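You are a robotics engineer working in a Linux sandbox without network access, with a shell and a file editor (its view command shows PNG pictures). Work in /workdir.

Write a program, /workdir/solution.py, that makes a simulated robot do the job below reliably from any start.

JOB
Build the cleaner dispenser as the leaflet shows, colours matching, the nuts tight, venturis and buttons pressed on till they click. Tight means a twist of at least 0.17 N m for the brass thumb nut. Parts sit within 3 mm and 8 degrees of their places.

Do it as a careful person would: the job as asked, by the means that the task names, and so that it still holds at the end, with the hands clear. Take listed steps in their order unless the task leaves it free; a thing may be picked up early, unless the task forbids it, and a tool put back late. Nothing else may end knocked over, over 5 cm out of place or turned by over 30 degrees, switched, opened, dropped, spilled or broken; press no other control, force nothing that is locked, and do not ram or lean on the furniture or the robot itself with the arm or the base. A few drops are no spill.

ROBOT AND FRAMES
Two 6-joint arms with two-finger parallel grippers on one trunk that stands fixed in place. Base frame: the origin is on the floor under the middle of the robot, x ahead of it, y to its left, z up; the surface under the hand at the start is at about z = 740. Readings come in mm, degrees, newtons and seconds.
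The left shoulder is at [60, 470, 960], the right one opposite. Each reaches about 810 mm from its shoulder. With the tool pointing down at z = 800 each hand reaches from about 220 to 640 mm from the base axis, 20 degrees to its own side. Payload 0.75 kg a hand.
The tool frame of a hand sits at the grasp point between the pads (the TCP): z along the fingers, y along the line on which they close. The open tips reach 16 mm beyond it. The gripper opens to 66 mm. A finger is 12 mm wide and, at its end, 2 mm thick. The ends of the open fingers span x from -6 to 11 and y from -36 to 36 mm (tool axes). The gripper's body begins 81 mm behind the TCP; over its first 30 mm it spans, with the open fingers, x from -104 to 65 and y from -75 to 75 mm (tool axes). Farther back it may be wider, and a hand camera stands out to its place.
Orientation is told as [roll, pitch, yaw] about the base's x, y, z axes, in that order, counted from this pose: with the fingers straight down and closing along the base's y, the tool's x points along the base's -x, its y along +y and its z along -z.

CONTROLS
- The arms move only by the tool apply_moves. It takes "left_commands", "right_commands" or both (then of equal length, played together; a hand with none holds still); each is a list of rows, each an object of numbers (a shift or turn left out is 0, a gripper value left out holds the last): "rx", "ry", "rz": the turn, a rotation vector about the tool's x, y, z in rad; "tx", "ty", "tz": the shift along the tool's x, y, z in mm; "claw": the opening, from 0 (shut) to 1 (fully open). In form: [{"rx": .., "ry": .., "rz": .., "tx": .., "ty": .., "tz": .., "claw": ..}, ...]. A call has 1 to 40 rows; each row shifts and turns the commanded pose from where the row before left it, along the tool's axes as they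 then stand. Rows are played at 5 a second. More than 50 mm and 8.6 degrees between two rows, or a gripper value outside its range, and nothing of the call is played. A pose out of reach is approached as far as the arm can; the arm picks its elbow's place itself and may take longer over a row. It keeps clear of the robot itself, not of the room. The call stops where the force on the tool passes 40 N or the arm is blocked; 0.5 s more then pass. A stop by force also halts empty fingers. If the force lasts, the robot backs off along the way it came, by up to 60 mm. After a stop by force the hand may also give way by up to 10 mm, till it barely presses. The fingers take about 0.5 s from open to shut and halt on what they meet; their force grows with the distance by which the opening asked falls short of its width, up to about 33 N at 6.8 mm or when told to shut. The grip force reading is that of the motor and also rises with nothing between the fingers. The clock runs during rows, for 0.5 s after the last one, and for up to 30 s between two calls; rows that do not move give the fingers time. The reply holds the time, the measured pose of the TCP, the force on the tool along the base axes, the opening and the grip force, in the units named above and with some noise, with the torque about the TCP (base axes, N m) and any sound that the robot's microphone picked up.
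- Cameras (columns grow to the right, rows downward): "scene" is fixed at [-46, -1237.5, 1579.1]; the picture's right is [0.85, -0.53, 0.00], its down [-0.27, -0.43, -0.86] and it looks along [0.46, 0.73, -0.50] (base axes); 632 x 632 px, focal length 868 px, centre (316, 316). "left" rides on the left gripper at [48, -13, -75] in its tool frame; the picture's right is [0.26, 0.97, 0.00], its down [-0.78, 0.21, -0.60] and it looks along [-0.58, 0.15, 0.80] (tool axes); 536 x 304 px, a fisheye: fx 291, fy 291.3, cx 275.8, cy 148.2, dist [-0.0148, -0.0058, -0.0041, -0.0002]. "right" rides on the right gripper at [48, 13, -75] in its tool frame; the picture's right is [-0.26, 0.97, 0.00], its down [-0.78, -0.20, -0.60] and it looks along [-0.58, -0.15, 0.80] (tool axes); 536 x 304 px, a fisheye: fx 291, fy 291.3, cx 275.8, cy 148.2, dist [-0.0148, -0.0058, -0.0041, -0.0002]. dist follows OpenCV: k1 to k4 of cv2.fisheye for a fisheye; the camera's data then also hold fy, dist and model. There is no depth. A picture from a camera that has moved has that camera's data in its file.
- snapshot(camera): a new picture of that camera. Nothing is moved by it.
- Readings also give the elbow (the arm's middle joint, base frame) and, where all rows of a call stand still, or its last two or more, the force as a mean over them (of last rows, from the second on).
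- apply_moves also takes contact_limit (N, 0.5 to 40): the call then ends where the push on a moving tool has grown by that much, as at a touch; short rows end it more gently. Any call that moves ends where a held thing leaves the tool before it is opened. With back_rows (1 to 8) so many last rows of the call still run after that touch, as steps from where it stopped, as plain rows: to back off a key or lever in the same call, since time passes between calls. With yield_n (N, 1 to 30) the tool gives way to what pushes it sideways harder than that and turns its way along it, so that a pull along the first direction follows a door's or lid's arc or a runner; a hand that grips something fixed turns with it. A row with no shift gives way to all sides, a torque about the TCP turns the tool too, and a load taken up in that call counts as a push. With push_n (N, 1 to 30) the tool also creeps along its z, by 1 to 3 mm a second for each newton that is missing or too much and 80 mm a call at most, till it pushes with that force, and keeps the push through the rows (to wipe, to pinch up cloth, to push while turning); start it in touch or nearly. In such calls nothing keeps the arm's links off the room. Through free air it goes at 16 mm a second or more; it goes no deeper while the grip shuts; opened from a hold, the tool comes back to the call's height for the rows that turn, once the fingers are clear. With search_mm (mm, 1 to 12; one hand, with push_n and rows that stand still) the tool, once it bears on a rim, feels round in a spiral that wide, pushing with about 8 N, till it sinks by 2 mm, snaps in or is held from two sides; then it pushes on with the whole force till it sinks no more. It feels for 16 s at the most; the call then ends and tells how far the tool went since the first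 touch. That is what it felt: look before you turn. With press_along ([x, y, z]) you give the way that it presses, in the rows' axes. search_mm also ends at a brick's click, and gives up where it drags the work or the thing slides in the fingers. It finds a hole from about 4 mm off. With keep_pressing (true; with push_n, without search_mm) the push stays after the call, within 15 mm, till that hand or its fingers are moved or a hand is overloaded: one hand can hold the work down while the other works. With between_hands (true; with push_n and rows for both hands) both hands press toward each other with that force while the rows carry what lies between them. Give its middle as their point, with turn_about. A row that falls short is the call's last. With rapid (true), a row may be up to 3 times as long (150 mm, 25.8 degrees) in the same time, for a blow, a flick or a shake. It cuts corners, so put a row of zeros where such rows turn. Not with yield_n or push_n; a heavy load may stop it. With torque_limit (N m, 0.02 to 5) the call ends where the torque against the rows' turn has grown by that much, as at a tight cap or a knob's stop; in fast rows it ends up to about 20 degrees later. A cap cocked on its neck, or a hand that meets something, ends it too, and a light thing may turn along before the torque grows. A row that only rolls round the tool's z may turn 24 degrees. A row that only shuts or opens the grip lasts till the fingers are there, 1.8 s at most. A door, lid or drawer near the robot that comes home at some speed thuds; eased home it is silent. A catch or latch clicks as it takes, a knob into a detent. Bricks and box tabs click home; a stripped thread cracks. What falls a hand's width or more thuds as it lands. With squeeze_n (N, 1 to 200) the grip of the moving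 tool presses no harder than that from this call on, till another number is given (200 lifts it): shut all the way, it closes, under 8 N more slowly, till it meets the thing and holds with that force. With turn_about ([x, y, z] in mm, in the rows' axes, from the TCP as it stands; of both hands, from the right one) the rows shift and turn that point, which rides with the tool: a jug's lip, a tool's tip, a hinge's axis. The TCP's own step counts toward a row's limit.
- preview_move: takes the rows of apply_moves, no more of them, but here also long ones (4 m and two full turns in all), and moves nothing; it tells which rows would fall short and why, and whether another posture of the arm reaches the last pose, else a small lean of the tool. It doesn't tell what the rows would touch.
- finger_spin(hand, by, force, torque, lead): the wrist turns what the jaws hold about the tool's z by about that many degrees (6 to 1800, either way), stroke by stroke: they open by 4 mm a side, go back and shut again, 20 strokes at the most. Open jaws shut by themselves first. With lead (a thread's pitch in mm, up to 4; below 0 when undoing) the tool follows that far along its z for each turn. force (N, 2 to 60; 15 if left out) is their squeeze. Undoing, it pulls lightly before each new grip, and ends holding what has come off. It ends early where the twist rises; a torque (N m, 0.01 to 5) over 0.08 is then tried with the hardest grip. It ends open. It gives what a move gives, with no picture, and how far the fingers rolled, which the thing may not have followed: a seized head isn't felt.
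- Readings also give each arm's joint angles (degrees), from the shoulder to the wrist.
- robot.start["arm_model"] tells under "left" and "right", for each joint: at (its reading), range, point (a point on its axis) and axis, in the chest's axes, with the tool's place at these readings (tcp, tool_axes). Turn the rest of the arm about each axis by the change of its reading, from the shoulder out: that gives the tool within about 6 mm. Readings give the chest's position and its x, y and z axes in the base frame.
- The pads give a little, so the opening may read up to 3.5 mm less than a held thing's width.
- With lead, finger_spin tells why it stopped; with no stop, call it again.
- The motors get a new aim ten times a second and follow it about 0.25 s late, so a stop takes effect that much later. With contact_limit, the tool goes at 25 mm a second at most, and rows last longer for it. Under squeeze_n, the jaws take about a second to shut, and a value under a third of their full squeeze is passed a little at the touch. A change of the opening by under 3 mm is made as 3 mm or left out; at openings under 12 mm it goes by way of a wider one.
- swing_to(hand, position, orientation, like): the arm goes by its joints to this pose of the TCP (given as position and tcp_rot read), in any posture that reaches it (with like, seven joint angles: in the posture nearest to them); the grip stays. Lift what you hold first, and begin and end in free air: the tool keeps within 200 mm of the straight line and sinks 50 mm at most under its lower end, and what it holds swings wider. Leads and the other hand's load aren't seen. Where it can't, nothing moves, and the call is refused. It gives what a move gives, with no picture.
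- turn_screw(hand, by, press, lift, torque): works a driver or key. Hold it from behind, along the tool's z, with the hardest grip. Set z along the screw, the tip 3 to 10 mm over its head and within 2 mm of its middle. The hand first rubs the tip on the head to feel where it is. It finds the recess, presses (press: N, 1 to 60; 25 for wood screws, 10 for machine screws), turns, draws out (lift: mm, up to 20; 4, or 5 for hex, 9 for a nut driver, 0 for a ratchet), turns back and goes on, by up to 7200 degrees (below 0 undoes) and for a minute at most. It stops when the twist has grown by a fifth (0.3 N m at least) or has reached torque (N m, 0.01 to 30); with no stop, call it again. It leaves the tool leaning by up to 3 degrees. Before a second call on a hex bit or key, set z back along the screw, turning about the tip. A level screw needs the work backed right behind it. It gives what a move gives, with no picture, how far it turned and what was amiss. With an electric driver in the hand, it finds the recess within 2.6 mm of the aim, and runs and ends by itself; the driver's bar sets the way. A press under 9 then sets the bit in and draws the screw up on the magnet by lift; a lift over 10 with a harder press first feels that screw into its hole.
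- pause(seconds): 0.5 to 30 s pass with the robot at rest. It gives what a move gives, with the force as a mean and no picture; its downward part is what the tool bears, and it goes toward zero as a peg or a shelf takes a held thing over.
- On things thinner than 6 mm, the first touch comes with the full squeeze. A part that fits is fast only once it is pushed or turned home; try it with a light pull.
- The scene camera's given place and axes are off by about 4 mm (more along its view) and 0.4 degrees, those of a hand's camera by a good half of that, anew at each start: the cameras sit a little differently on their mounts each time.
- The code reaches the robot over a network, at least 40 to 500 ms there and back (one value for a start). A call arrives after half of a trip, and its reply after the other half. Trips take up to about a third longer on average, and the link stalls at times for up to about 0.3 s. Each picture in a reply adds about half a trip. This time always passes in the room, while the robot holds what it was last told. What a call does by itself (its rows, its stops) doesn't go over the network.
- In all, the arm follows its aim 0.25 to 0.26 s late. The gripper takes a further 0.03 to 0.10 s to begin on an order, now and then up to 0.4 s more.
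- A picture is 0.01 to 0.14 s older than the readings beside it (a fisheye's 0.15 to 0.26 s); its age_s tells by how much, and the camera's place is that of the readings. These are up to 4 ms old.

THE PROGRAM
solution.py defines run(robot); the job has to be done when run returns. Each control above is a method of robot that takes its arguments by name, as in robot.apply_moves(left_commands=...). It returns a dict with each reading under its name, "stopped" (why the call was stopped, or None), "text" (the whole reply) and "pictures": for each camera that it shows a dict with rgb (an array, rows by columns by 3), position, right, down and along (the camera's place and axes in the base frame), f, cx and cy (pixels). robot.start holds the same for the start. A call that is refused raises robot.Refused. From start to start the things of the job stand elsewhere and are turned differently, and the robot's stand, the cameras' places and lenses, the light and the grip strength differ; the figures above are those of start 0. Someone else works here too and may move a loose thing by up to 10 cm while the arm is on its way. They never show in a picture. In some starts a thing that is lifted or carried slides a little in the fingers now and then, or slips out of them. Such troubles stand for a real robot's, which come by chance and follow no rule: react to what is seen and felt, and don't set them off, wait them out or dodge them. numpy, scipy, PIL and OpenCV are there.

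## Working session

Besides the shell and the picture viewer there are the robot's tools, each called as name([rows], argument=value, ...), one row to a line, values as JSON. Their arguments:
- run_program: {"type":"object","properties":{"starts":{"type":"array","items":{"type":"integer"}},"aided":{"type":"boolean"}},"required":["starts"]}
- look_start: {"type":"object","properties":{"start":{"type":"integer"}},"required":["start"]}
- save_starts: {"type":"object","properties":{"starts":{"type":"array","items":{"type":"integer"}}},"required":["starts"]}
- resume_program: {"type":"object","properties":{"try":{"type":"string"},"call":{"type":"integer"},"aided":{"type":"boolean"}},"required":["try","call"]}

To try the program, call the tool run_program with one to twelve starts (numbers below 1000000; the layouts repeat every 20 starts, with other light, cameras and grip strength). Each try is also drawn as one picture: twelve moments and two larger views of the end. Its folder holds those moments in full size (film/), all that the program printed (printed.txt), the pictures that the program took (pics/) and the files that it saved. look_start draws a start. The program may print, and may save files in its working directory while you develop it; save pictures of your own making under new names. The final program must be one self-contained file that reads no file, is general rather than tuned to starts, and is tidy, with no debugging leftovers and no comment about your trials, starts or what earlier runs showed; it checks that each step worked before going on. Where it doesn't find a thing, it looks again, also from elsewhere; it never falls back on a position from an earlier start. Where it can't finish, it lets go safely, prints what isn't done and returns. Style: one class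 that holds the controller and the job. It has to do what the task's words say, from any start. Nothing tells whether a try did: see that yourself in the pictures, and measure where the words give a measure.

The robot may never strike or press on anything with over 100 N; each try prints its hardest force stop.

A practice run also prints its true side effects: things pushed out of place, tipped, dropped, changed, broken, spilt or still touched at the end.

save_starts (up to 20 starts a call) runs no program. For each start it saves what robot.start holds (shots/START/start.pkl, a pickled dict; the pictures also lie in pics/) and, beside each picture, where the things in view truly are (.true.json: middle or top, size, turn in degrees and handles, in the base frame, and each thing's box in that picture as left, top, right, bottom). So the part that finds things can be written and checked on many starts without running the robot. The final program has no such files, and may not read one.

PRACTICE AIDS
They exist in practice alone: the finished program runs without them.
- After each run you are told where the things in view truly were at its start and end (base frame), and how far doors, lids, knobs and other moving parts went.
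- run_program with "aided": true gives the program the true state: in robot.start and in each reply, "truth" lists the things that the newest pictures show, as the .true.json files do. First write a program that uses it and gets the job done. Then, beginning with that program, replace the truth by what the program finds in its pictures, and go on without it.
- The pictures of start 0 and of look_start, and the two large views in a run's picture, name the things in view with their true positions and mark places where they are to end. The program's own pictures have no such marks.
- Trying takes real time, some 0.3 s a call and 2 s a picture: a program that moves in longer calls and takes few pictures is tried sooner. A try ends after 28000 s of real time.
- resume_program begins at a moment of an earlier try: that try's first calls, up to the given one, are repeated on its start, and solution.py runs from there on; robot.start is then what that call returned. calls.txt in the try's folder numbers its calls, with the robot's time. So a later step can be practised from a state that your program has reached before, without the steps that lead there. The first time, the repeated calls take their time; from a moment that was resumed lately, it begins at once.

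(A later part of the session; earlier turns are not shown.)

```bash
cd /workdir; cat src/h_handle.py
```

```text
    # ------------------------------------------------------------ handling

    def insist(self, stopped):
        if stopped:
            raise RuntimeError(stopped)

    def persist(self, step, *arguments):
        """Does a step, taking it up again after each setback, and keeping farther from the arms' limits where they were met."""
        margin = 0.0
        for tries_left in range(7, -1, -1):
            self.left.margin = self.right.margin = margin
            try:
                return step(*arguments)
            except Exception as setback:
                print(f"setback: {setback}")
                margin += 5 * ("out of reach" in str(setback))
                self.recover()
                if not tries_left:
                    raise

    def recover(self):
        """Notes what has slipped from the fingers and lifts the hands off the work."""
        self.call("pause", seconds=0.5)
        for arm in self.arms:
            if arm.held and arm.opening < 3:
                self.lose(arm.held)
                arm.held, self.upset = None, True
            tool = self.tool(arm)
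            if tool[2, 3] < TABLE + 110:
                self.glide(arm, shift(0, 0, 25) @ tool, step=15)

    def travel(self, arm, goal, opening=None):
        """Goes up, across and down to a pose, only as high as the things on the way ask for."""
        start, obstacles, load = self.tool(arm), self.obstacles(), arm.held
        width = max(arm.opening, opening or 0)
        angles = self.angles_for(arm, goal, upright_angles(arm, goal))
        corners = [start, goal]
        if abs(angles[5] - arm.angles[5]) > np.radians(120):
            corners.insert(1, links(arm, (angles + arm.angles) / 2 + arm.offsets)[0])
        for level in range(25, 130, 20) if load else (115,):
            raised_corners = []
            for tool in corners:
                low = min(lowest_point(tool, width), carry(tool @ load.frame, load.solid.skin)[:, 2].min() if load else np.inf)
                raised_corners.append(shift(0, 0, max(0.0, TABLE + level - low)) @ tool)
            path = [tool for ends in zip(raised_corners, raised_corners[1:]) for tool in between(*ends, 15, 6)]
            if all(self.gaps(tool, width, obstacles, load).min() > 14 for tool in path):
                break
        waypoints = [tool for tool in raised_corners if not any(np.allclose(tool, end) for end in (start, goal))]
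        self.insist(self.glide(arm, *waypoints, goal, rest=2, opening=opening))

    def approach(self, arm, goal, at, opening=None):
        """Travels to a pose in free air, and learns there how the joints lag."""
        self.travel(arm, self.lead_in(arm, goal, at), opening)
        self.insist(self.settle(arm, goal, learning=0.85))

    def park(self, arm):
        self.travel(arm, arm.parked, FULL_OPENING)

    def arm_for(self, thing):
        return self.left if thing.kind in LEFT_HAND_KINDS else self.right

    def take_turn(self, arm):
        """Sends the other arm out of the way."""
        other = self.arms[arm is self.left]
        if np.linalg.norm(self.miss(other, other.parked, PAD)) > 40:
            self.park(other)

    def search(self, thing):
        """Looks for a missing thing around where it last was, and then all over the table."""
        arm = self.arm_for(thing) if thing.last is None else self.arms[bool(thing.last[1] < 0)]
        for distance, angles in ((200, (15, 0, 0)), (320, (10, 30, 0)), (320, (10, -30, 0))):
            if thing.frame is None and thing.last is not None:
                self.take_turn(arm)
                self.review(self.look_at(arm, np.r_[thing.last[:2], TABLE], distance, *angles))
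        for looker in (arm, self.arms[arm is self.left]):
            if thing.frame is None:
                self.take_turn(looker)
                self.survey(looker, [thing])

    def seek(self, thing):
        """Finds a thing if it is missing. How one lies that may have tumbled is told from a second, close look."""
        if thing.frame is None:
            self.search(thing)
            if self.upset and thing.frame is not None:
                self.lose(thing)
                self.search(thing)
        if thing.frame is None:
            for other in self.known():
                if other.holder is None and paint_of(other.colour) == paint_of(thing.colour) != "plain":
                    self.lose(other)
            raise RuntimeError(f"a {thing.kind} is not to be found")

    def pick(self, arm, thing, grasp):
        """Takes a thing after a last look at it."""
        expected = self.place_of(thing)
        self.approach(arm, hover_over(expected @ grasp.frame), PAD, room_for(grasp.width))
        self.loosen(thing, table_spread(thing, expected) * np.array([0.5, 0.5, 0, 0.5, 0.5, 0.4]))
        self.review(self.look(arm), thing, needed=True)
        if thing.frame is None or np.linalg.norm(pose_twist(inverse(expected) @ self.place_of(thing)) * [1, 1, 1, 50, 50, 50]) > 12:
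            raise RuntimeError(f"the {thing.kind} is not where it was")
        self.align(arm, self.place_of(thing) @ grasp.frame, PAD, 1.5)
        frame = inverse(self.tool(arm)) @ self.place_of(thing)
        self.set_fingers(arm, 0)
        if not -4.5 < arm.opening - grasp.width < 2:
            self.set_fingers(arm, room_for(grasp.width))
            self.lose(thing)
            raise RuntimeError(f"the fingers did not close on the {thing.kind}")
        point = carry(frame, grasp.point)
        across = frame[:3, :3] @ grasp.frame[:3, 1] if grasp.flat else unit([0, 1, 0] - frame[1, 2] * frame[:3, 2])
        axes = turn(np.cross(across, [0, 1, 0])) @ frame[:3, :3]
        arm.held, arm.grasp = thing, grasp
        spin = 2.5 if thing.kind not in ROUND_KINDS and not grasp.flat else 0.4
        self.put_down(thing, arm, pose(axes, point * [1, 0, 1] - axes @ grasp.point), [0.8, 0.25, 0.8, spin, 2, spin], point)

    def let_go(self, arm, holder, frame, spread):
        """Opens the fingers, notes where the thing should now be and lifts the hand off it."""
        thing, arm.held = arm.held, None
        self.put_down(thing, holder, frame, spread, carry(frame, thing.solid.middle))
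        self.set_fingers(arm, room_for(arm.grasp.width))
        self.lift_off(arm)

    def lift_off(self, arm):
        tool = self.tool(arm)
        self.glide(arm, shift(0, 0, 12) @ tool, hover_over(tool), step=15, rest=2)

    def inspect(self, arm):
        """Looks at how the held thing sits, which may have slid."""
        view = self.look(arm)
        seen = self.remeasure(view, arm.held, [3, 0.3, 3, 1, 8, 1 if arm.grasp.flat else 6])
        return view, seen or self.remeasure(view, arm.held, [6, 0.5, 6, 3, 20, 10])

    def set_down(self, arm, place):
        """Puts the held thing on the table."""
        thing = arm.held
        place = self.best_release(arm, thing, thing.frame, place, arm.grasp.width, self.obstacles())[1]
        self.travel(arm, shift(0, 0, 22) @ place @ inverse(thing.frame))
        self.inspect(arm)
        goal = shift(0, 0, -0.5) @ place @ inverse(thing.frame)
        self.insist(self.glide(arm, self.lead_in(arm, goal, PAD)))
        self.settle(arm, goal)
        frame = levelled(self.place_of(thing))
        self.let_go(arm, None, frame, table_spread(thing, frame))
        if place[2, 2] > 0.9999:
            self.review(self.look(arm), thing)
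        else:
            self.lose(thing)

    def lay_down(self, arm):
        """Frees a hand of what it holds."""
        thing, obstacles = arm.held, self.obstacles()
        self.take_turn(arm)
        for rest in (np.eye(4), self.place_of(thing)):
            for place in self.free_places(thing, rest):
                if self.best_release(arm, thing, thing.frame, place, arm.grasp.width, obstacles)[0] < np.inf:
                    return self.set_down(arm, place)
        raise RuntimeError(f"no place for the {thing.kind}")

    def shift_part(self, arm, thing, grasp, place):
        self.take_turn(arm)
        self.pick(arm, thing, grasp)
        self.set_down(arm, place)

    def move_aside(self, thing, avoid=(), handy=lambda place: True):
        """Sets a thing on a free and handy place, clear of some points; or a neighbour that hems it in; or else rakes it nearer."""
        for mover in [thing] + self.in_the_way(carry(self.place_of(thing), thing.solid.skin), 25, thing):
            places = self.free_places(mover, mover.frame, avoid)
            places, usual = list(islice(filter(handy, places) if mover is thing else places, 15)), self.arm_for(mover)
            for arm, place in product((usual, self.arms[usual is self.left]), places):
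                grasp = self.choose_grasp(arm, mover, place)
                if grasp:
                    return self.shift_part(arm, mover, grasp, place)
        arm = self.arms[bool(self.place_of(thing)[1, 3] < 0)]
        inward = (arm.shoulder - self.place_of(thing)[:3, 3]) * [1, 1, 0]
        if not is_upright(thing.frame) and np.linalg.norm(inward) > REACH - 20:
            return self.rake(arm, thing, 55 * unit(inward))
        self.lose(thing)
        raise RuntimeError(f"no way to move the {thing.kind}")

    def make_handy(self, thing, goal, suits):
        """Brings a part that can't be taken to its goal as it lies one step nearer to that."""
        arm, here = self.arm_for(thing), self.place_of(thing)
        if is_upright(here):
            return self.move_aside(thing, handy=lambda place: self.choose_grasp(arm, thing, goal, suits, here=place))
        grasp = self.choose_roll(arm, thing, here)
        if grasp:
            return self.shift_part(arm, thing, grasp, grasp.end)
        nudges = [shift(x, y, 0) for x, y in product((-10, 10), repeat=2)]
        self.move_aside(thing, handy=lambda place: all(self.choose_roll(arm, thing, nudge @ place) for nudge in nudges))
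```

```bash
cd /workdir; cat src/d_grasp.py; cat src/b_parts.py
```

```text
# ---------------------------------------------------------------- grasps

PAD = np.array([3.6, 0.0, 12.0])
ANY_WAY = range(0, 360, 15)
# Where the fingers close on a part: axis, lowest height of the tips, width, azimuths, whether the faces are flat,
# and whether the part can be fitted from that grip.
GRIPS = {
    "chassis": [((x, VALVE_ROW), 28.5, width, ANY_WAY, False, True) for x, width in zip((*STUDS, 0), (POST_WIDTH, POST_WIDTH, 38))],
    "venturi": [((0, 0), 6, 20, (90, 270), True, True), ((0, 0), 21.5, 17, ANY_WAY, False, False)],
    "tip": [((0, 0), 13.3, 15, ANY_WAY, False, True)], "piston": [((0, 0), 36, 9.6, ANY_WAY, False, True)],
    "cover": [((0, 0), 2.5, 52, (0, 180), True, True)], "nut": [((0, 0), 4, NUT_WIDTH, ANY_WAY, False, True)],
    "spring": [((0, 0), 8, 16.4, ANY_WAY, False, True)], "button": [((0, 0), 6, 30.7, ANY_WAY, False, True)]}
# Where they close across a part that has tumbled: height on its axis, and width.
CROSS_GRIPS = {"venturi": (28.5, 17), "tip": (17, 15), "piston": (10, 24), "nut": (8.8, NUT_WIDTH), "spring": (11, 16.4), "button": (9, 30.7)}
MOST_TILT = {"venturi": 12, "nut": 16, "spring": 24, "button": 24}
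# Where the fingertips press on a part: height, opening and azimuths.
PRESS_POINTS = {"venturi": (20, 21.5, (0, 180)), "button": (17.5, 10, ANY_WAY)}
FINGERTIP, FINGER_HEEL = np.array([[3.6, 0.0, 17.2], [8.6, 0.0, 17.6]])


def overhang(axes):
    """How far the fingertips reach below the pads' middle."""
    return -((FINGER_CONTOUR[1:3] - PAD) @ axes[2]).min()


def upright_grasps(kind):
    for (at, low, width, azimuths, flat, fits), tilt in product(GRIPS[kind], range(0, 61, 4)):
        for azimuth in azimuths:
            axes = leaning(azimuth, tilt)
            point = np.r_[at, low + overhang(axes)]
            yield SimpleNamespace(frame=pose(axes, point - axes @ PAD), point=point, width=width, flat=flat, tilt=tilt,
                                  fits=fits, cost=3 * (not fits))


def tumbled_grasps(thing, frame):
    """Grasps across a tumbled part and, if it lies on its side, grasps by its ends."""
    height, width = CROSS_GRIPS[thing.kind]
    along, on_side = heading(frame[:3, 2]), abs(frame[2, 2]) < 0.7
    grips = [(height, width, False, along + np.arange(0, 360, 180 if on_side else 30))]
    if on_side:
        grips.append((thing.solid.middle[2], thing.solid.high[2] - thing.solid.low[2], True, (along + 90, along + 270)))
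    for height, width, flat, azimuths in grips:
        for azimuth, lean in product(azimuths, range(-44, 53, 4)):
            axes, point = leaning(azimuth, lean), carry(frame, height * UP)
            point[2] = max(point[2], TABLE + 2 + overhang(axes))
            tool = inverse(frame) @ pose(axes, point - axes @ PAD)
            tilt = 90 if flat else round(heading(-tool[2, [2, 0]]))
            yield SimpleNamespace(frame=tool, point=height * UP, width=width, flat=flat, tilt=tilt, fits=False, cost=5 * flat)


def grasps_of(thing, frame):
    """Every pose of the tool on a part, in the part's frame, that is worth trying."""
    return upright_grasps(thing.kind) if is_upright(frame) else tumbled_grasps(thing, frame)


def room_for(width):
    return min(width + 13, FULL_OPENING)


def hand_gap(points, opening):
    """How near points in the tool's frame come to the hand."""
    x, y, depth = points[:, 0], np.abs(points[:, 1]) - opening / 2, 17.3 - points[:, 2]
    finger = np.max([-depth, -y, 0.92 * (y - 2.5 - 0.43 * depth), y - 27, 0.94 * (-x - 1.5 - 0.357 * depth),
                     x - 8.8 - 0.2 * depth - 8 * (depth > 55), np.abs(x) - 30], 0)
    boxes = np.maximum(HAND_BOXES[:, :1] - points, points - HAND_BOXES[:, 1:]).max(2)
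    return min(finger.min(), boxes.min())


def obstacle(solid, frame):
    """A solid's surface points, its middle and its size."""
    return carry(frame, solid.skin), carry(frame, solid.middle), solid.extent


def box_gap(points, solid):
    """How far points in a solid's frame lie outside the box around it."""
    return np.linalg.norm(np.maximum(np.maximum(solid.low - points, points - solid.high), 0), axis=-1).min()


def lowest_point(tool, opening):
    tips = [finger_points(FINGER_CONTOUR, side, opening) for side in (-1, 1)]
    return carry(tool, np.vstack(tips + [HAND_CORNERS]))[:, 2].min()


def strain(arm, tool):
    """How awkward a pose is for an arm; infinite if it is out of reach."""
    twisted = abs(wrap(heading(tool[:3, 1]) - 90 - bearing(arm, wrist_of(tool))))
    tilt = angle_between(tool[:3, 2], -UP)
    if not within_reach(arm, tool) or twisted > 130 or tilt > 62:
        return np.inf
    return (tilt / 15) ** 2 + (twisted / 50) ** 2 + max(0.0, stretch(arm, tool) - REACH + 14) / 10


def hover_over(tool):
    return shift(0, 0, 16) @ tool @ shift(0, 0, -26)


def alike(thing, frame):
    """The poses in which a thing looks as it does in this one."""
    turns = ANY_WAY if thing.kind in ROUND_KINDS else (0, 180) if thing.kind == "cover" else (0,)
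    return [frame @ pose(about_z(degrees), [0, 0, 0]) for degrees in turns]


def levelled(frame, height=TABLE):
    return standing(*frame[:2, 3], heading(frame[:3, 0]), height)


def resting(solid, axes, point, over):
    """The pose of a solid, turned like this, that touches the table with one of its points over a spot."""
    return pose(axes, np.r_[over[:2] - (axes @ point)[:2], TABLE - (solid.skin @ axes[2]).min()])


def partway(start, goal, share):
    """The pose of a thing that slides over the table, after a share of its way."""
    yaw = heading(start[:3, 0])
    return standing(*start[:2, 3] + share * (goal - start)[:2, 3], yaw + share * wrap(heading(goal[:3, 0]) - yaw))


def slide_between(start, goal):
    """How far a thing has to slide, its turn counted in."""
    return float(np.linalg.norm(pose_twist(inverse(goal) @ start) * [1, 1, 0, 0, 0, 70]))


def swept(points, start, goal):
    """Where the points of a thing pass as it slides to a goal."""
    return np.vstack([carry(partway(start, goal, share), points) for share in np.linspace(0, 1, 16)])


def for_fitting(most_tilt):
    return lambda arm, grasp: grasp.fits and grasp.tilt <= most_tilt


def on_own_post(arm, grasp):
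    """Whether the hand stays over its own half of the chassis."""
    return (arm.side * carry(grasp.frame, HAND_CORNERS)[:, 0] < -25).all()


def on_valve(arm, grasp):
    return grasp.width > POST_WIDTH
# ---------------------------------------------------------------- the parts, in mm, standing on z = 0

COLOURS = {
    "table": (112, 134, 148), "steel": (142, 134, 120), "wall": (95, 90, 85), "stud": (190, 185, 175),
    "grey": (66, 64, 62), "hole": (20, 20, 20), "black": (50, 47, 45), "white": (200, 192, 180),
    "brass": (160, 112, 35), "red": (172, 48, 38), "blue": (48, 82, 150), "green": (52, 120, 60),
    "yellow": (205, 155, 30), "purple": (105, 48, 135), "orange": (200, 85, 28), "wire": (150, 148, 142),
    "port": (95, 88, 80), "knurl": (70, 58, 30), "bore": (62, 48, 20)}
HUES = {"red": -29, "orange": 0, "yellow": 21, "green": 112, "blue": -175, "purple": -111}
COLOURS.update({"dark " + name: np.multiply(COLOURS[name], 0.35) for name in HUES})
CHANNELS = [(-68.0, "red", "yellow"), (0.0, "blue", "purple"), (68.0, "green", "orange")]
STUDS = (-110.0, 110.0)
VALVE_ROW, LABEL_ROW, VENTURI_ROW = 47.0, -69.9, -8.9
PLATE_TOP, VALVE_TOP = 9.0, 41.0


def block(colour, x, y, z, drawn=True):
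    return np.mean([x, y, z], 1), np.ptp([x, y, z], axis=1) / 2, (0, 0, 0), colour, drawn


def rod(colour, radius, span, at=(0, 0), axis=2, drawn=True):
    return (np.insert(np.array(at, float), axis, np.mean(span)), np.insert([radius * 1.0] * 2, axis, np.ptp(span) / 2),
            np.arange(3) != axis, colour, drawn)


def spot(colour, radius, z, at=(0, 0), layer=1):
    return rod(colour, radius, (z, z + 0.02 * layer), at)


def paint_of(colour):
    """The group of colours that a picture tells apart."""
    hue = colour.split()[-1]
    return "yellow" if hue in ("brass", "knurl", "bore") else hue if hue in HUES else "plain"


def skin_of(centre, half, across, gap):
    """Points on the surface of a piece, about a gap apart."""
    lines = [np.linspace(-1, 1, int(2 * size / gap) + 2) for size in half]
    if not across.any():
        points = np.array(list(product(*lines)))
        return centre + half * points[np.abs(points).max(1) == 1]
    axis = int(np.argmin(across))
    ring = np.linspace(0, 2 * np.pi, max(12, int(6 * half[axis - 1] / gap)), endpoint=False)
    levels = [(1, level) for level in lines[axis]] + [(0.5, -1), (0.5, 1)]
    return centre + half * np.vstack([np.insert(size * np.c_[np.cos(ring), np.sin(ring)], axis, level, 1) for size, level in levels])


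def make_solid(pieces):
    centre, half, across, names, drawn = (np.array(column) for column in zip(*pieces))
    low, high = (centre - half).min(0), (centre + half).max(0)
    across = across.astype(bool)
    shapes = list(zip(centre, half, across))
    skins = [skin_of(*shape, 8 if shape[1][:2].min() > 50 else 4) if shape[1].min() > 0.2 else np.empty((0, 3)) for shape in shapes]
    return SimpleNamespace(centre=centre, half=half, across=across, round=across.any(1), radius=(half * across).max(1),
                           colour=np.array([COLOURS[name] for name in names], float), drawn=drawn,
                           glints="wire" in names,
                           low=low, high=high, middle=(low + high) / 2, extent=np.linalg.norm(high - low) / 2,
                           hulls=[(paint_of(name), skin_of(*shape, 45)) for name, shape in zip(names, shapes)],
                           skin=np.vstack(skins))


def chassis_pieces():
    pieces = [block("steel", (-135, 135), (-83, 87), (6, PLATE_TOP), False),
              block("wall", (-135, 135), (84.5, 87), (PLATE_TOP, 30), False),
              rod("grey", 7.9, (-135.5, 110), (VALVE_ROW, 19), 0), rod("brass", 11, (-151, -135.5), (VALVE_ROW, 19), 0)]
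    for x, colour, _ in CHANNELS:
        at = (x, VALVE_ROW)
        pieces += [rod("grey", 19, (PLATE_TOP, VALVE_TOP), at), spot(colour, 18.5, VALVE_TOP, at),
                   spot("grey", 14.6, VALVE_TOP, at, 2), spot("hole", 12.5, VALVE_TOP, at, 3),
                   block(colour, (x - 28.65, x + 28.65), (LABEL_ROW - 9, LABEL_ROW + 9), (PLATE_TOP, PLATE_TOP + 0.05))]
        for (y, gap), side in product(((11.2, 7.6), (-28.7, 6.7)), (-1, 1)):
            pieces.append(block("black", (x + side * gap, x + side * (gap + 3)), (y - 3.25, y + 3.25), (PLATE_TOP, 24)))
    for x in STUDS:
        pieces += [rod("grey", 8.7, (PLATE_TOP, VALVE_TOP), (x, VALVE_ROW)), rod("stud", 2.95, (VALVE_TOP, 60), (x, VALVE_ROW))]
    return pieces


@lru_cache(maxsize=None)
def solid_of(kind, colour, state="loose"):
    """The model of a part; some look different when seated or tumbled."""
    pieces = {
        "chassis": chassis_pieces(),
        "venturi": [block(colour, (-9.9, 9.9), (-15.8, 15.8), (0.7, 20)), rod(colour, 8.45, (20, 32)), spot("port", 4.3, 32),
                    rod(colour, 6.95, (15.8, 33.5), (0, 10.5), 1), rod(colour, 5.8, (-47, -15.8), (0, 10.5), 1)],
        "tip": [rod(colour, 3.9, (0, 12)), rod(colour, 7.5, (12.2, 22)), rod(colour, 3.9, (22, 31))],
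        "piston": [rod(colour, 12, (0.5, 18.5)), rod(colour, 4.8, (18.5, 59.3))],
        "seated piston": [spot(colour, 11.5, 21.1), rod(colour, 4.8, (21.1, 59.3))],
        "cover": [block(colour, (-125.8, 125.8), (-25.9, 25.9), (0, 14.5))]
                 + [spot("hole", 5.5, 14.5, (x, 0)) for x, _, _ in CHANNELS] + [spot("hole", 3.45, 14.5, (x, 0)) for x in STUDS],
        "nut": [rod("knurl", 6.5, (0, 4), drawn=False), rod("knurl", 11.9, (4, 13.6), drawn=False), spot(colour, 12, 13.6),
                spot("bore", 3.5, 13.6, layer=2)],
        "tumbled nut": [rod(colour, 6.3, (0, 4)), rod(colour, 11.7, (4, 13.6)), spot("bore", 3.3, -0.02), spot("bore", 3.3, 13.6)],
        "spring": [rod(colour, 8.2, (0, 21.5))],
        "button": [rod(colour, 15, (0.5, 8)), rod(colour, 15.35, (8, 16.6)), spot("dark " + colour, 5, 0.48)],
        "rack": [block(colour, (-60, 60), (-18, 18), (0, 15))]}
    return make_solid(pieces.get(f"{state} {kind}", pieces[kind]))


def lying(degrees, axis, height):
    return pose(turn(np.eye(3)[axis] * np.radians(degrees)), height * UP)


def make_things(first_slot):
    valves = [colour for _, colour, _ in CHANNELS]
    stock = {"chassis": ["steel"], "rack": ["black"], "cover": ["black"], "venturi": ["white"] * 3, "piston": valves,
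             "tip": [tip for _, _, tip in CHANNELS], "nut": ["brass"] * 2, "spring": ["wire"] * 3, "button": valves}
    things = [SimpleNamespace(kind=kind, colour=colour, solid=solid_of(kind, colour), holder=None, frame=None,
                              last=None, seated=False, fitted=False) for kind, colours in stock.items() for colour in colours]
    for number, thing in enumerate(things):
        thing.slot = first_slot + 6 * number
    return things


ROUND_KINDS = ("tip", "piston", "nut", "spring", "button")
TUMBLED = {
    "venturi": [lying(90, 1, 10), lying(-90, 1, 10)], "tip": [lying(90, 1, 7.5)], "piston": [lying(90, 1, 12), lying(100, 1, 15.1)],
    "spring": [lying(90, 1, 8.2)], "button": [lying(90, 1, 15.3), lying(180, 1, 17.5)],
    "nut": [lying(90, 1, 12), lying(180, 1, 14)]}


def table_spread(thing, frame):
    """How unsure the pose of a thing is that has just been found, or let go, on the table."""
    if is_upright(frame):
        return [3, 3, 1.5 if thing.kind == "tip" else 0.15, 0.1, 0.1, 0.1 if thing.kind in ROUND_KINDS else 5]
    return [3, 3, 0.5, 1, 1, 8]


FINGER_CONTOUR = [(16.92, 19.7, -25), (8.64, 0.37, 17.6), (-1.35, 0, 16.55), (-21.53, 5.54, -40)]
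FINGER_HULLS = [
    FINGER_CONTOUR + [(-25, 7, -60), (19.6, 26, -40), (19.6, 5, -39), (10, 12, -70)],
    [(x, y, z) for y in (5, 25) for x, z in ((20, -39), (26, -42), (29.5, -48), (29, -54), (21, -60), (19, -80), (0, -80))]]


# How high each part sits on the chassis, and how high it is when it first meets what takes it.
SEATS = {"venturi": (8, 23.5), "tip": (29, 40), "piston": (20, 41), "cover": (31.3, 70), "nut": (46, 63),
         "spring": (46.3, 79.5), "button": (68, 79.5)}
ENTRY_SHIFTS = {"venturi": (0, -1.1), "nut": (0.6, -0.2)}
TRIAL_SHIFTS = [(0, 0), (0, 0), (0, -1.2), (0, 1.2), (1.3, 0), (-1.3, 0)]
PRESSING_FORCES = (10, 17, 23, 28, 32, 42)
LEFT_HAND_KINDS = ("venturi", "tip", "rack", "piston")
BUILD_PLACE = standing(286, -12, -90)
DRAGGING_FORCES = (2.0, 3.5, 5.0, 7.0, 9.0)
HOOKING_REACH, RAKING_FORCE = 668.0, 5.0
THREAD_LENGTH = 7.4
NUT_WIDTH, POST_WIDTH = 24.0, 17.4
LONG_STROKE, SLOW_STROKE = 162.0, 27.0
SNUG, TIGHT, WRIST_FRICTION = 0.17, (0.26, 0.2), 0.11
STEPS = ([("venturi", "white", x) for x, _, _ in CHANNELS] + [("tip", colour, x) for x, _, colour in CHANNELS]
         + [("piston", colour, x) for x, colour, _ in CHANNELS] + [("cover", "black", 0.0)] + [("nut", "brass", x) for x in STUDS]
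         + [("spring", "wire", x) for x, _, _ in CHANNELS] + [("button", colour, x) for x, colour, _ in CHANNELS])
```

```bash
cd /workdir; cat src/j_fit.py src/k_nut.py src/l_build.py
```

```text
    # ------------------------------------------------------------ fitting

    def off_seat(self, thing, seat):
        """Where a thing is, counted from its seat on the chassis."""
        return inverse(self.chassis.frame @ seat) @ self.place_of(thing)

    def over_seat(self, arm, seat, height):
        """The pose of the tool with the held thing so high over its seat."""
        thing = arm.held
        level = min(height, SEATS["cover"][1] - 4 - seat[2, 3] if thing is self.cover else 0)
        return raised(arm, self.chassis.frame @ seat @ shift(0, 0, level) @ inverse(thing.frame), height - level, thing.frame[:3, 3])

    def check_chassis(self, view):
        if not self.remeasure(view, self.chassis, [6, 6, 0, 0, 0, 2]):
            self.find_chassis(view.arm)
            raise RuntimeError("the chassis has moved")

    def height_over(self, arm, seat):
        return self.off_seat(arm.held, seat)[2, 3]

    def feel_in(self, arm):
        """Lets the held thing, which bears on a rim, feel around for its opening."""
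        self.play_aims(arm, [], rest=3, push_n=8, search_mm=4, press_along=(-self.tool(arm)[2, :3]).tolist())
        self.relax(arm)

    def offer(self, arm, seat):
        """Lets the held thing down till it has entered its place. Gives the seat, turned to suit."""
        thing = arm.held
        entry = SEATS[thing.kind][1] - seat[2, 3]
        seat = inverse(self.chassis.frame) @ self.best_release(
            arm, thing, thing.frame, self.chassis.frame @ seat, arm.grasp.width, self.obstacles())[1]
        self.approach(arm, self.over_seat(arm, seat, entry + 9), thing.frame[:3, 3])
        for attempt, (x, y) in enumerate(TRIAL_SHIFTS):
            view, seen = self.inspect(arm)
            self.insist(not seen and not self.share_shown(view, thing) > 0.75 and f"the {thing.kind} is not to be seen in the fingers")
            self.check_chassis(view)
            trial = shift(x, y, 0) @ shift(*ENTRY_SHIFTS.get(thing.kind, (0, 0)), 0) @ seat
            self.align(arm, self.over_seat(arm, trial, entry + 3), thing.frame[:3, 3], 0.7)
            self.insist(self.settle(arm, self.over_seat(arm, trial, entry - 6)))
            if self.height_over(arm, seat) > entry - 2.5 and (attempt or thing.kind == "venturi"):
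                self.feel_in(arm)
            if self.height_over(arm, seat) < entry - 2.5:
                return seat
            self.glide(arm, shift(0, 0, 10) @ self.tool(arm), step=6)
        raise RuntimeError(f"the {thing.kind} does not enter its place")

    def lower(self, arm, seat):
        """Lets the held thing down to its seat in short steps, feeling its way where it catches."""
        catches = 0
        while catches < 4:
            goal = max(self.height_over(arm, seat) - 9, -1.5)
            self.insist(self.settle(arm, self.over_seat(arm, seat, goal)))
            height = self.height_over(arm, seat)
            if goal == -1.5 and height < (6 if arm.held.kind in PRESS_POINTS else 2.3):
                return
            if height > goal + 3.5:
                catches += 1
                self.feel_in(arm)
        raise RuntimeError(f"the {arm.held.kind} does not go down")

    def press_home(self, arm):
        """Presses down, harder and harder, till it clicks."""
        angles = arm.angles
        for force in PRESSING_FORCES[:3] if arm.held else PRESSING_FORCES:
            if self.has_clicked() or self.swing(arm, pressing_aim(arm, angles, force)):
                break

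    def press_on_top(self, thing):
        """Presses on a part with the fingertips of the handier arm."""
        height, opening, azimuths = PRESS_POINTS[thing.kind]
        obstacles = self.obstacles([thing])

        def touch(azimuth, tilt, above):
            return levelled(self.place_of(thing), self.place_of(thing)[2, 3] + height + above) @ pose(leaning(azimuth, tilt), [0, 0, 0]) @ shift(*-FINGERTIP)

        cost, arm, way = min(((self.pose_cost(arm, touch(*way, 0), opening - 13, obstacles) + way[1] / 2, arm, way)
                              for arm in self.arms for way in product(azimuths, range(0, 25, 4))), key=lambda option: option[0])
        if cost == np.inf:
            raise RuntimeError(f"no way to press the {thing.kind}")
        self.take_turn(arm)
        self.approach(arm, raised(arm, touch(*way, 0), 25, FINGERTIP), FINGERTIP, opening)
        view = self.look(arm)
        self.check_chassis(view)
        self.measure(view, thing)
        self.align(arm, raised(arm, touch(*way, 0), 14, FINGERTIP), FINGERTIP, 1.0)
        self.insist(self.settle(arm, raised(arm, touch(*way, 0), -3, FINGERTIP)))
        self.press_home(arm)
        self.relax(arm)
        self.lift_off(arm)

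    def has_clicked(self):
        return any(word in line for line in self.heard.splitlines() if line.startswith("heard") for word in ("snap", "click"))

    def leave_seated(self, arm, seat):
        """Lets go of a thing on its seat and looks whether it sits there."""
        thing = arm.held
        self.relax(arm)
        self.let_go(arm, self.chassis, seat, [0.7, 0.7, 0.5, 1, 1, 0.1 if thing.kind in ROUND_KINDS else 1])
        thing.solid = solid_of(thing.kind, thing.colour, "seated")
        for swerve in (None, 35, -35):
            view = self.look(arm) if swerve is None else self.look_at(arm, carry(self.chassis.frame, seat[:3, 3]), 150, 5, swerve)
            self.measure(view, self.chassis)
            seen = self.share_shown(view, thing) > 0.6 if thing.kind == "piston" else self.remeasure(view, thing, [2, 2, 5, 6, 6, 0])
            off = self.off_seat(thing, seat)
            thing.seated = bool(seen) and np.linalg.norm(off[:3, 3]) < 2.5 and angle_between(off[:3, 2], UP) < 6
            if thing.seated:
                return
        thing.solid = solid_of(thing.kind, thing.colour)
        if not self.remeasure(view, thing, [5, 5, 12, 12, 12, 5]):
            self.lose(thing)
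            self.upset = True
        raise RuntimeError(f"the {thing.kind} does not sit in its place")

    def fetch(self, arm, parts, seat):
        """Takes up the handiest of some parts, or the one that lies amiss on the chassis; if none is handy, one is made so."""
        if parts[0] is self.cover and self.cover.holder is None:
            self.draw_cover_near()
        goal = self.chassis.frame @ seat
        easiest = self.choose_grasp(arm, parts[0], goal, for_fitting(60), here=goal)
        self.insist(not easiest and f"no way to set the {parts[0].kind} in")
        suits = for_fitting(max(MOST_TILT.get(parts[0].kind, 48), easiest.tilt))
        for _ in range(7):
            for thing in parts:
                self.seek(thing)
            near = [thing for thing in parts if thing.holder is self.chassis] or parts
            options = [(thing, self.choose_grasp(arm, thing, goal, suits)) for thing in near]
            thing, grasp = min(options, key=lambda option: (option[1].cost if option[1] else np.inf, self.place_of(option[0])[0, 3]))
            if grasp:
                self.take_turn(arm)
                return self.pick(arm, thing, grasp)
            self.make_handy(thing, goal, suits)
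        raise RuntimeError(f"no way to take the {thing.kind}")

    def seat_for(self, kind, x):
        if kind == "tip":
            venturi = min((thing for thing in self.things if thing.kind == "venturi"), key=lambda thing: abs(thing.frame[0, 3] - x))
            return shift(*carry(venturi.frame, [0, 0, 32])[:2], SEATS[kind][0])
        return shift(x, VENTURI_ROW if kind == "venturi" else VALVE_ROW, SEATS[kind][0] + THREAD_LENGTH * (kind == "nut"))

    def seat_part(self, parts, seat):
        """Brings one of some like parts to its seat."""
        arm = self.arm_for(parts[0])
        if arm.held and not (arm.held.kind == "tip" and arm.grasp.fits):
            self.lay_down(arm)
        if not arm.held:
            self.fetch(arm, parts, seat)
        self.heard = ""
        seat = self.offer(arm, seat)
        self.lower(arm, seat)
        if arm.held.kind in PRESS_POINTS and arm.grasp.tilt < 10:
            self.press_home(arm)
        self.leave_seated(arm, seat)

    def install(self, kind, colour, x):
        """One step of the leaflet."""
        parts = [thing for thing in self.things if (thing.kind, thing.colour) == (kind, colour) and not thing.fitted]
        if not self.cover.fitted and slide_between(self.chassis.frame, BUILD_PLACE) > 14:
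            self.draw_chassis_near()
        if not any(thing.seated for thing in parts):
            self.seat_part(parts, self.seat_for(kind, x))
        thing = max(parts, key=lambda thing: thing.seated)
        if kind in PRESS_POINTS and not self.has_clicked():
            self.press_on_top(thing)
            self.insist(not self.has_clicked() and f"the {kind} has not clicked")
        if kind == "nut":
            self.tighten(thing)
        thing.fitted = True

    # ------------------------------------------------------------ tightening

    def around_nut(self, arm, nut, degrees, above=0.0):
        """The tool at a nut, rolled clockwise. Only the wrist's joints have to move to keep the pads' middle on the nut."""
        wrist = carry(self.place_of(nut), (WRIST + FINGERTIP[2] + 3.5 + above) * UP)
        axes = leaning(bearing(arm, wrist), 0) @ about_z(degrees) @ turn([0, -PAD[0] / (WRIST + PAD[2]), 0])
        return pose(axes, wrist + WRIST * axes[:, 2])

    def roll_aim(self, arm, nut, degrees, above=0.0):
        tool = self.around_nut(arm, nut, degrees, above)
        return aim_for(arm, self.angles_for(arm, tool, upright_angles(arm, tool)), 0)

    def grip_nut(self, arm, nut, degrees):
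        """Rolls the open fingers to an angle above a nut, looks how far it has got and grips it."""
        self.insist(self.swing(arm, self.roll_aim(arm, nut, degrees, 20)))
        self.loosen(self.chassis, [1, 1, 0, 0, 0, 0.4])
        self.loosen(nut, [0, 0, 1, 0, 0, 0])
        if not self.measure(self.look(arm), nut):
            raise RuntimeError("the nut is not to be seen on its stud")
        self.align(arm, self.around_nut(arm, nut, degrees), PAD, 1.6)
        self.relax(arm)
        self.set_fingers(arm, 0)
        if abs(arm.opening - NUT_WIDTH) > 2:
            raise RuntimeError("the fingers did not close on the nut")

    def turn_nut(self, arm, nut, sweep, limit):
        """One stroke of the wrist, so many degrees to either side. Tells whether the twist has reached a limit (N m)."""
        self.grip_nut(arm, nut, -sweep)
        aims = [self.roll_aim(arm, nut, degrees) for degrees in np.linspace(-sweep, sweep, 41)[1:]]
        stopped = self.play_aims(arm, aims, rest=0, torque_limit=limit)
        reached = "torque" in (stopped or "") or arm.torque[2] > limit + WRIST_FRICTION
        self.relax(arm)
        self.set_fingers(arm, room_for(NUT_WIDTH))
        self.glide(arm, shift(0, 0, 20) @ self.tool(arm), step=15)
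        self.insist(not reached and stopped)
        return reached

    def tighten(self, nut):
        """Runs a nut down in long strokes, and pulls it tight in slow ones."""
        arm = min(self.arms, key=lambda arm: strain(arm, self.around_nut(arm, nut, 0)))
        self.take_turn(arm)
        self.approach(arm, self.around_nut(arm, nut, 0, 25), PAD, room_for(NUT_WIDTH))
        self.check_chassis(self.look(arm))
        for stroke in range(12):
            bears = self.turn_nut(arm, nut, LONG_STROKE, SNUG) or stroke > 7
            tight = bears and any(self.turn_nut(arm, nut, SLOW_STROKE, twist) for twist in TIGHT)
            if tight and nut.frame[2, 3] < SEATS["nut"][0] + 4:
                return
        raise RuntimeError("the nut does not get tight")

    # ------------------------------------------------------------ the job

    def build(self):
        steps = list(STEPS)
        try:
            self.persist(self.get_ready)
            self.persist(self.draw_chassis_near)
            for arm in self.arms:
                self.persist(self.calibrate, arm, CALIBRATION_VIEWS[1:3])
            while steps:
                self.persist(self.install, *steps[0])
                steps.pop(0)
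            print("The dispenser is built.")
        except Exception as failure:
            print(f"Stopped: {failure}. Not done:", ", ".join(f"{colour} {kind}" for kind, colour, _ in steps))
        for arm in self.arms:
            with suppress(Exception):
                self.persist(self.retire, arm)

    def retire(self, arm):
        """Puts down what a hand still holds and takes it off the work."""
        if arm.held:
            self.lay_down(arm)
        self.park(arm)
```

```bash
cd /workdir; cat my/dl.sh; cat my/lg.sh; cat my/drops.py; cat my/clumsy.py; cat my/whole.py; wc -l my/dev.py
```

```text
#!/bin/bash
# dl.sh RUN.START [n]: the drop story
r=$(printf "%03d" ${1%.*}); f=/workdir/runs/${r}_start${1#*.}/log.txt
awk '/DROP/{on=1} on&&/DROP|FOUND|make_handy|setback|pick |set_down|Traceback|Error|  left |rake/{print} /CK /{if(on)print; on=0}' $f | sed 's/np.float64//g; s/\.0\([],]\)/\1/g; s/ [0-9]*s\]/]/; s/metering //; s/push //' | uniq | cut -c1-${3:-150} | head -${2:-40}
#!/bin/bash
# lg.sh RUN.START FROM TO  : log lines between call numbers, without sightings of bystanders
r=$(printf "%03d" ${1%.*}); d=/workdir/runs/${r}_start${1#*.}; f=$d/log.txt; [ -f $f ] || f=$d/printed.txt
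awk -v a=$2 -v b=$3 '/^\[[0-9]+ /{n=substr($1,2)+0} n>=a&&n<=b' $f | grep -Ev "${4:-XXXX}" | sed 's/; the commanded pose.*//; s/| stopped.*| /| /' | cut -c1-${5:-160}
"""dev: parts are let fall in mid-carry"""
from dev import *
class Dropper(Dev):
    _drop=None; rng=np.random.default_rng(0)
    def look(s,arm):
        v=super().look(arm); v.rec['truth']=s.robot.truth; v.rec['upset']=s.upset; return v
    def play_aims(s,arm,aims,rest=1,opening=None,**k):
        if s._drop is None or not arm.held or len(aims)<8: return super().play_aims(arm,aims,rest=rest,opening=opening,**k)
        n=int(3+s._drop*(len(aims)-4)); s._drop=None
        rows=rows_for(arm,aims[:n+2],0); rows[max(0,len(rows)-3)]['claw']=1.0
        s.call('apply_moves',**{arm.hand+'_commands':rows[:40]}); arm.aim=aims[:n+2][-1]
        s.log('DROP',arm.held.kind,arm.held.colour,f'{n}/{len(aims)}',r1(s.tool(arm)[:3,3]))
        Assembler.play_aims(s,arm,[],rest=4,opening=0)
        return 'the held thing left the tool'
class Clumsy(Dropper):
    chance=.3; _done=()
    def offer(s,arm,seat):
        key=(arm.held.kind,round(seat[0,3]/10))
        if key not in s._done:
            s._done+=(key,)
            if s.rng.random()<s.chance and key[0]!='cover': s._drop=s.rng.uniform(0,.6)
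        return super().offer(arm,seat)
    def adopt(s,view,kind,paint,frame):
        b=s.known(); super().adopt(view,kind,paint,frame)
        for t in s.known():
            if s.upset and not any(t is o for o in b):
                c=carry(t.frame,t.solid.middle); w=min(s.robot.truth or [dict(centre=[0,0,0],name='-')],key=lambda w:np.linalg.norm(c-w['centre']))
                s.log('FOUND',t.kind,t.colour,ps(t.frame),'pic',len(s.pics)-1,'truth',(w['name'],w['centre'],w.get('tilt')) if np.linalg.norm(c-w['centre'])<20 else None)
    def make_handy(s,t,*a): s.log('make_handy',t.kind,ps(s.place_of(t))); super().make_handy(t,*a)
import sys; sys.path.insert(0,'/workdir/my')
from drops import *
def run(robot):
    J=begin(robot,cls=Clumsy); J.verbose=2; J.rng=np.random.default_rng(int(robot.start['left_position'][0]*10+robot.start['right_position'][2]*1000))
    guarded(J,J.build)
import sys; sys.path.insert(0,'/workdir/my')
from dev import *
def run(robot):
    J=begin(robot); J.verbose=2
    guarded(J,J.build)
118 my/dev.py
```

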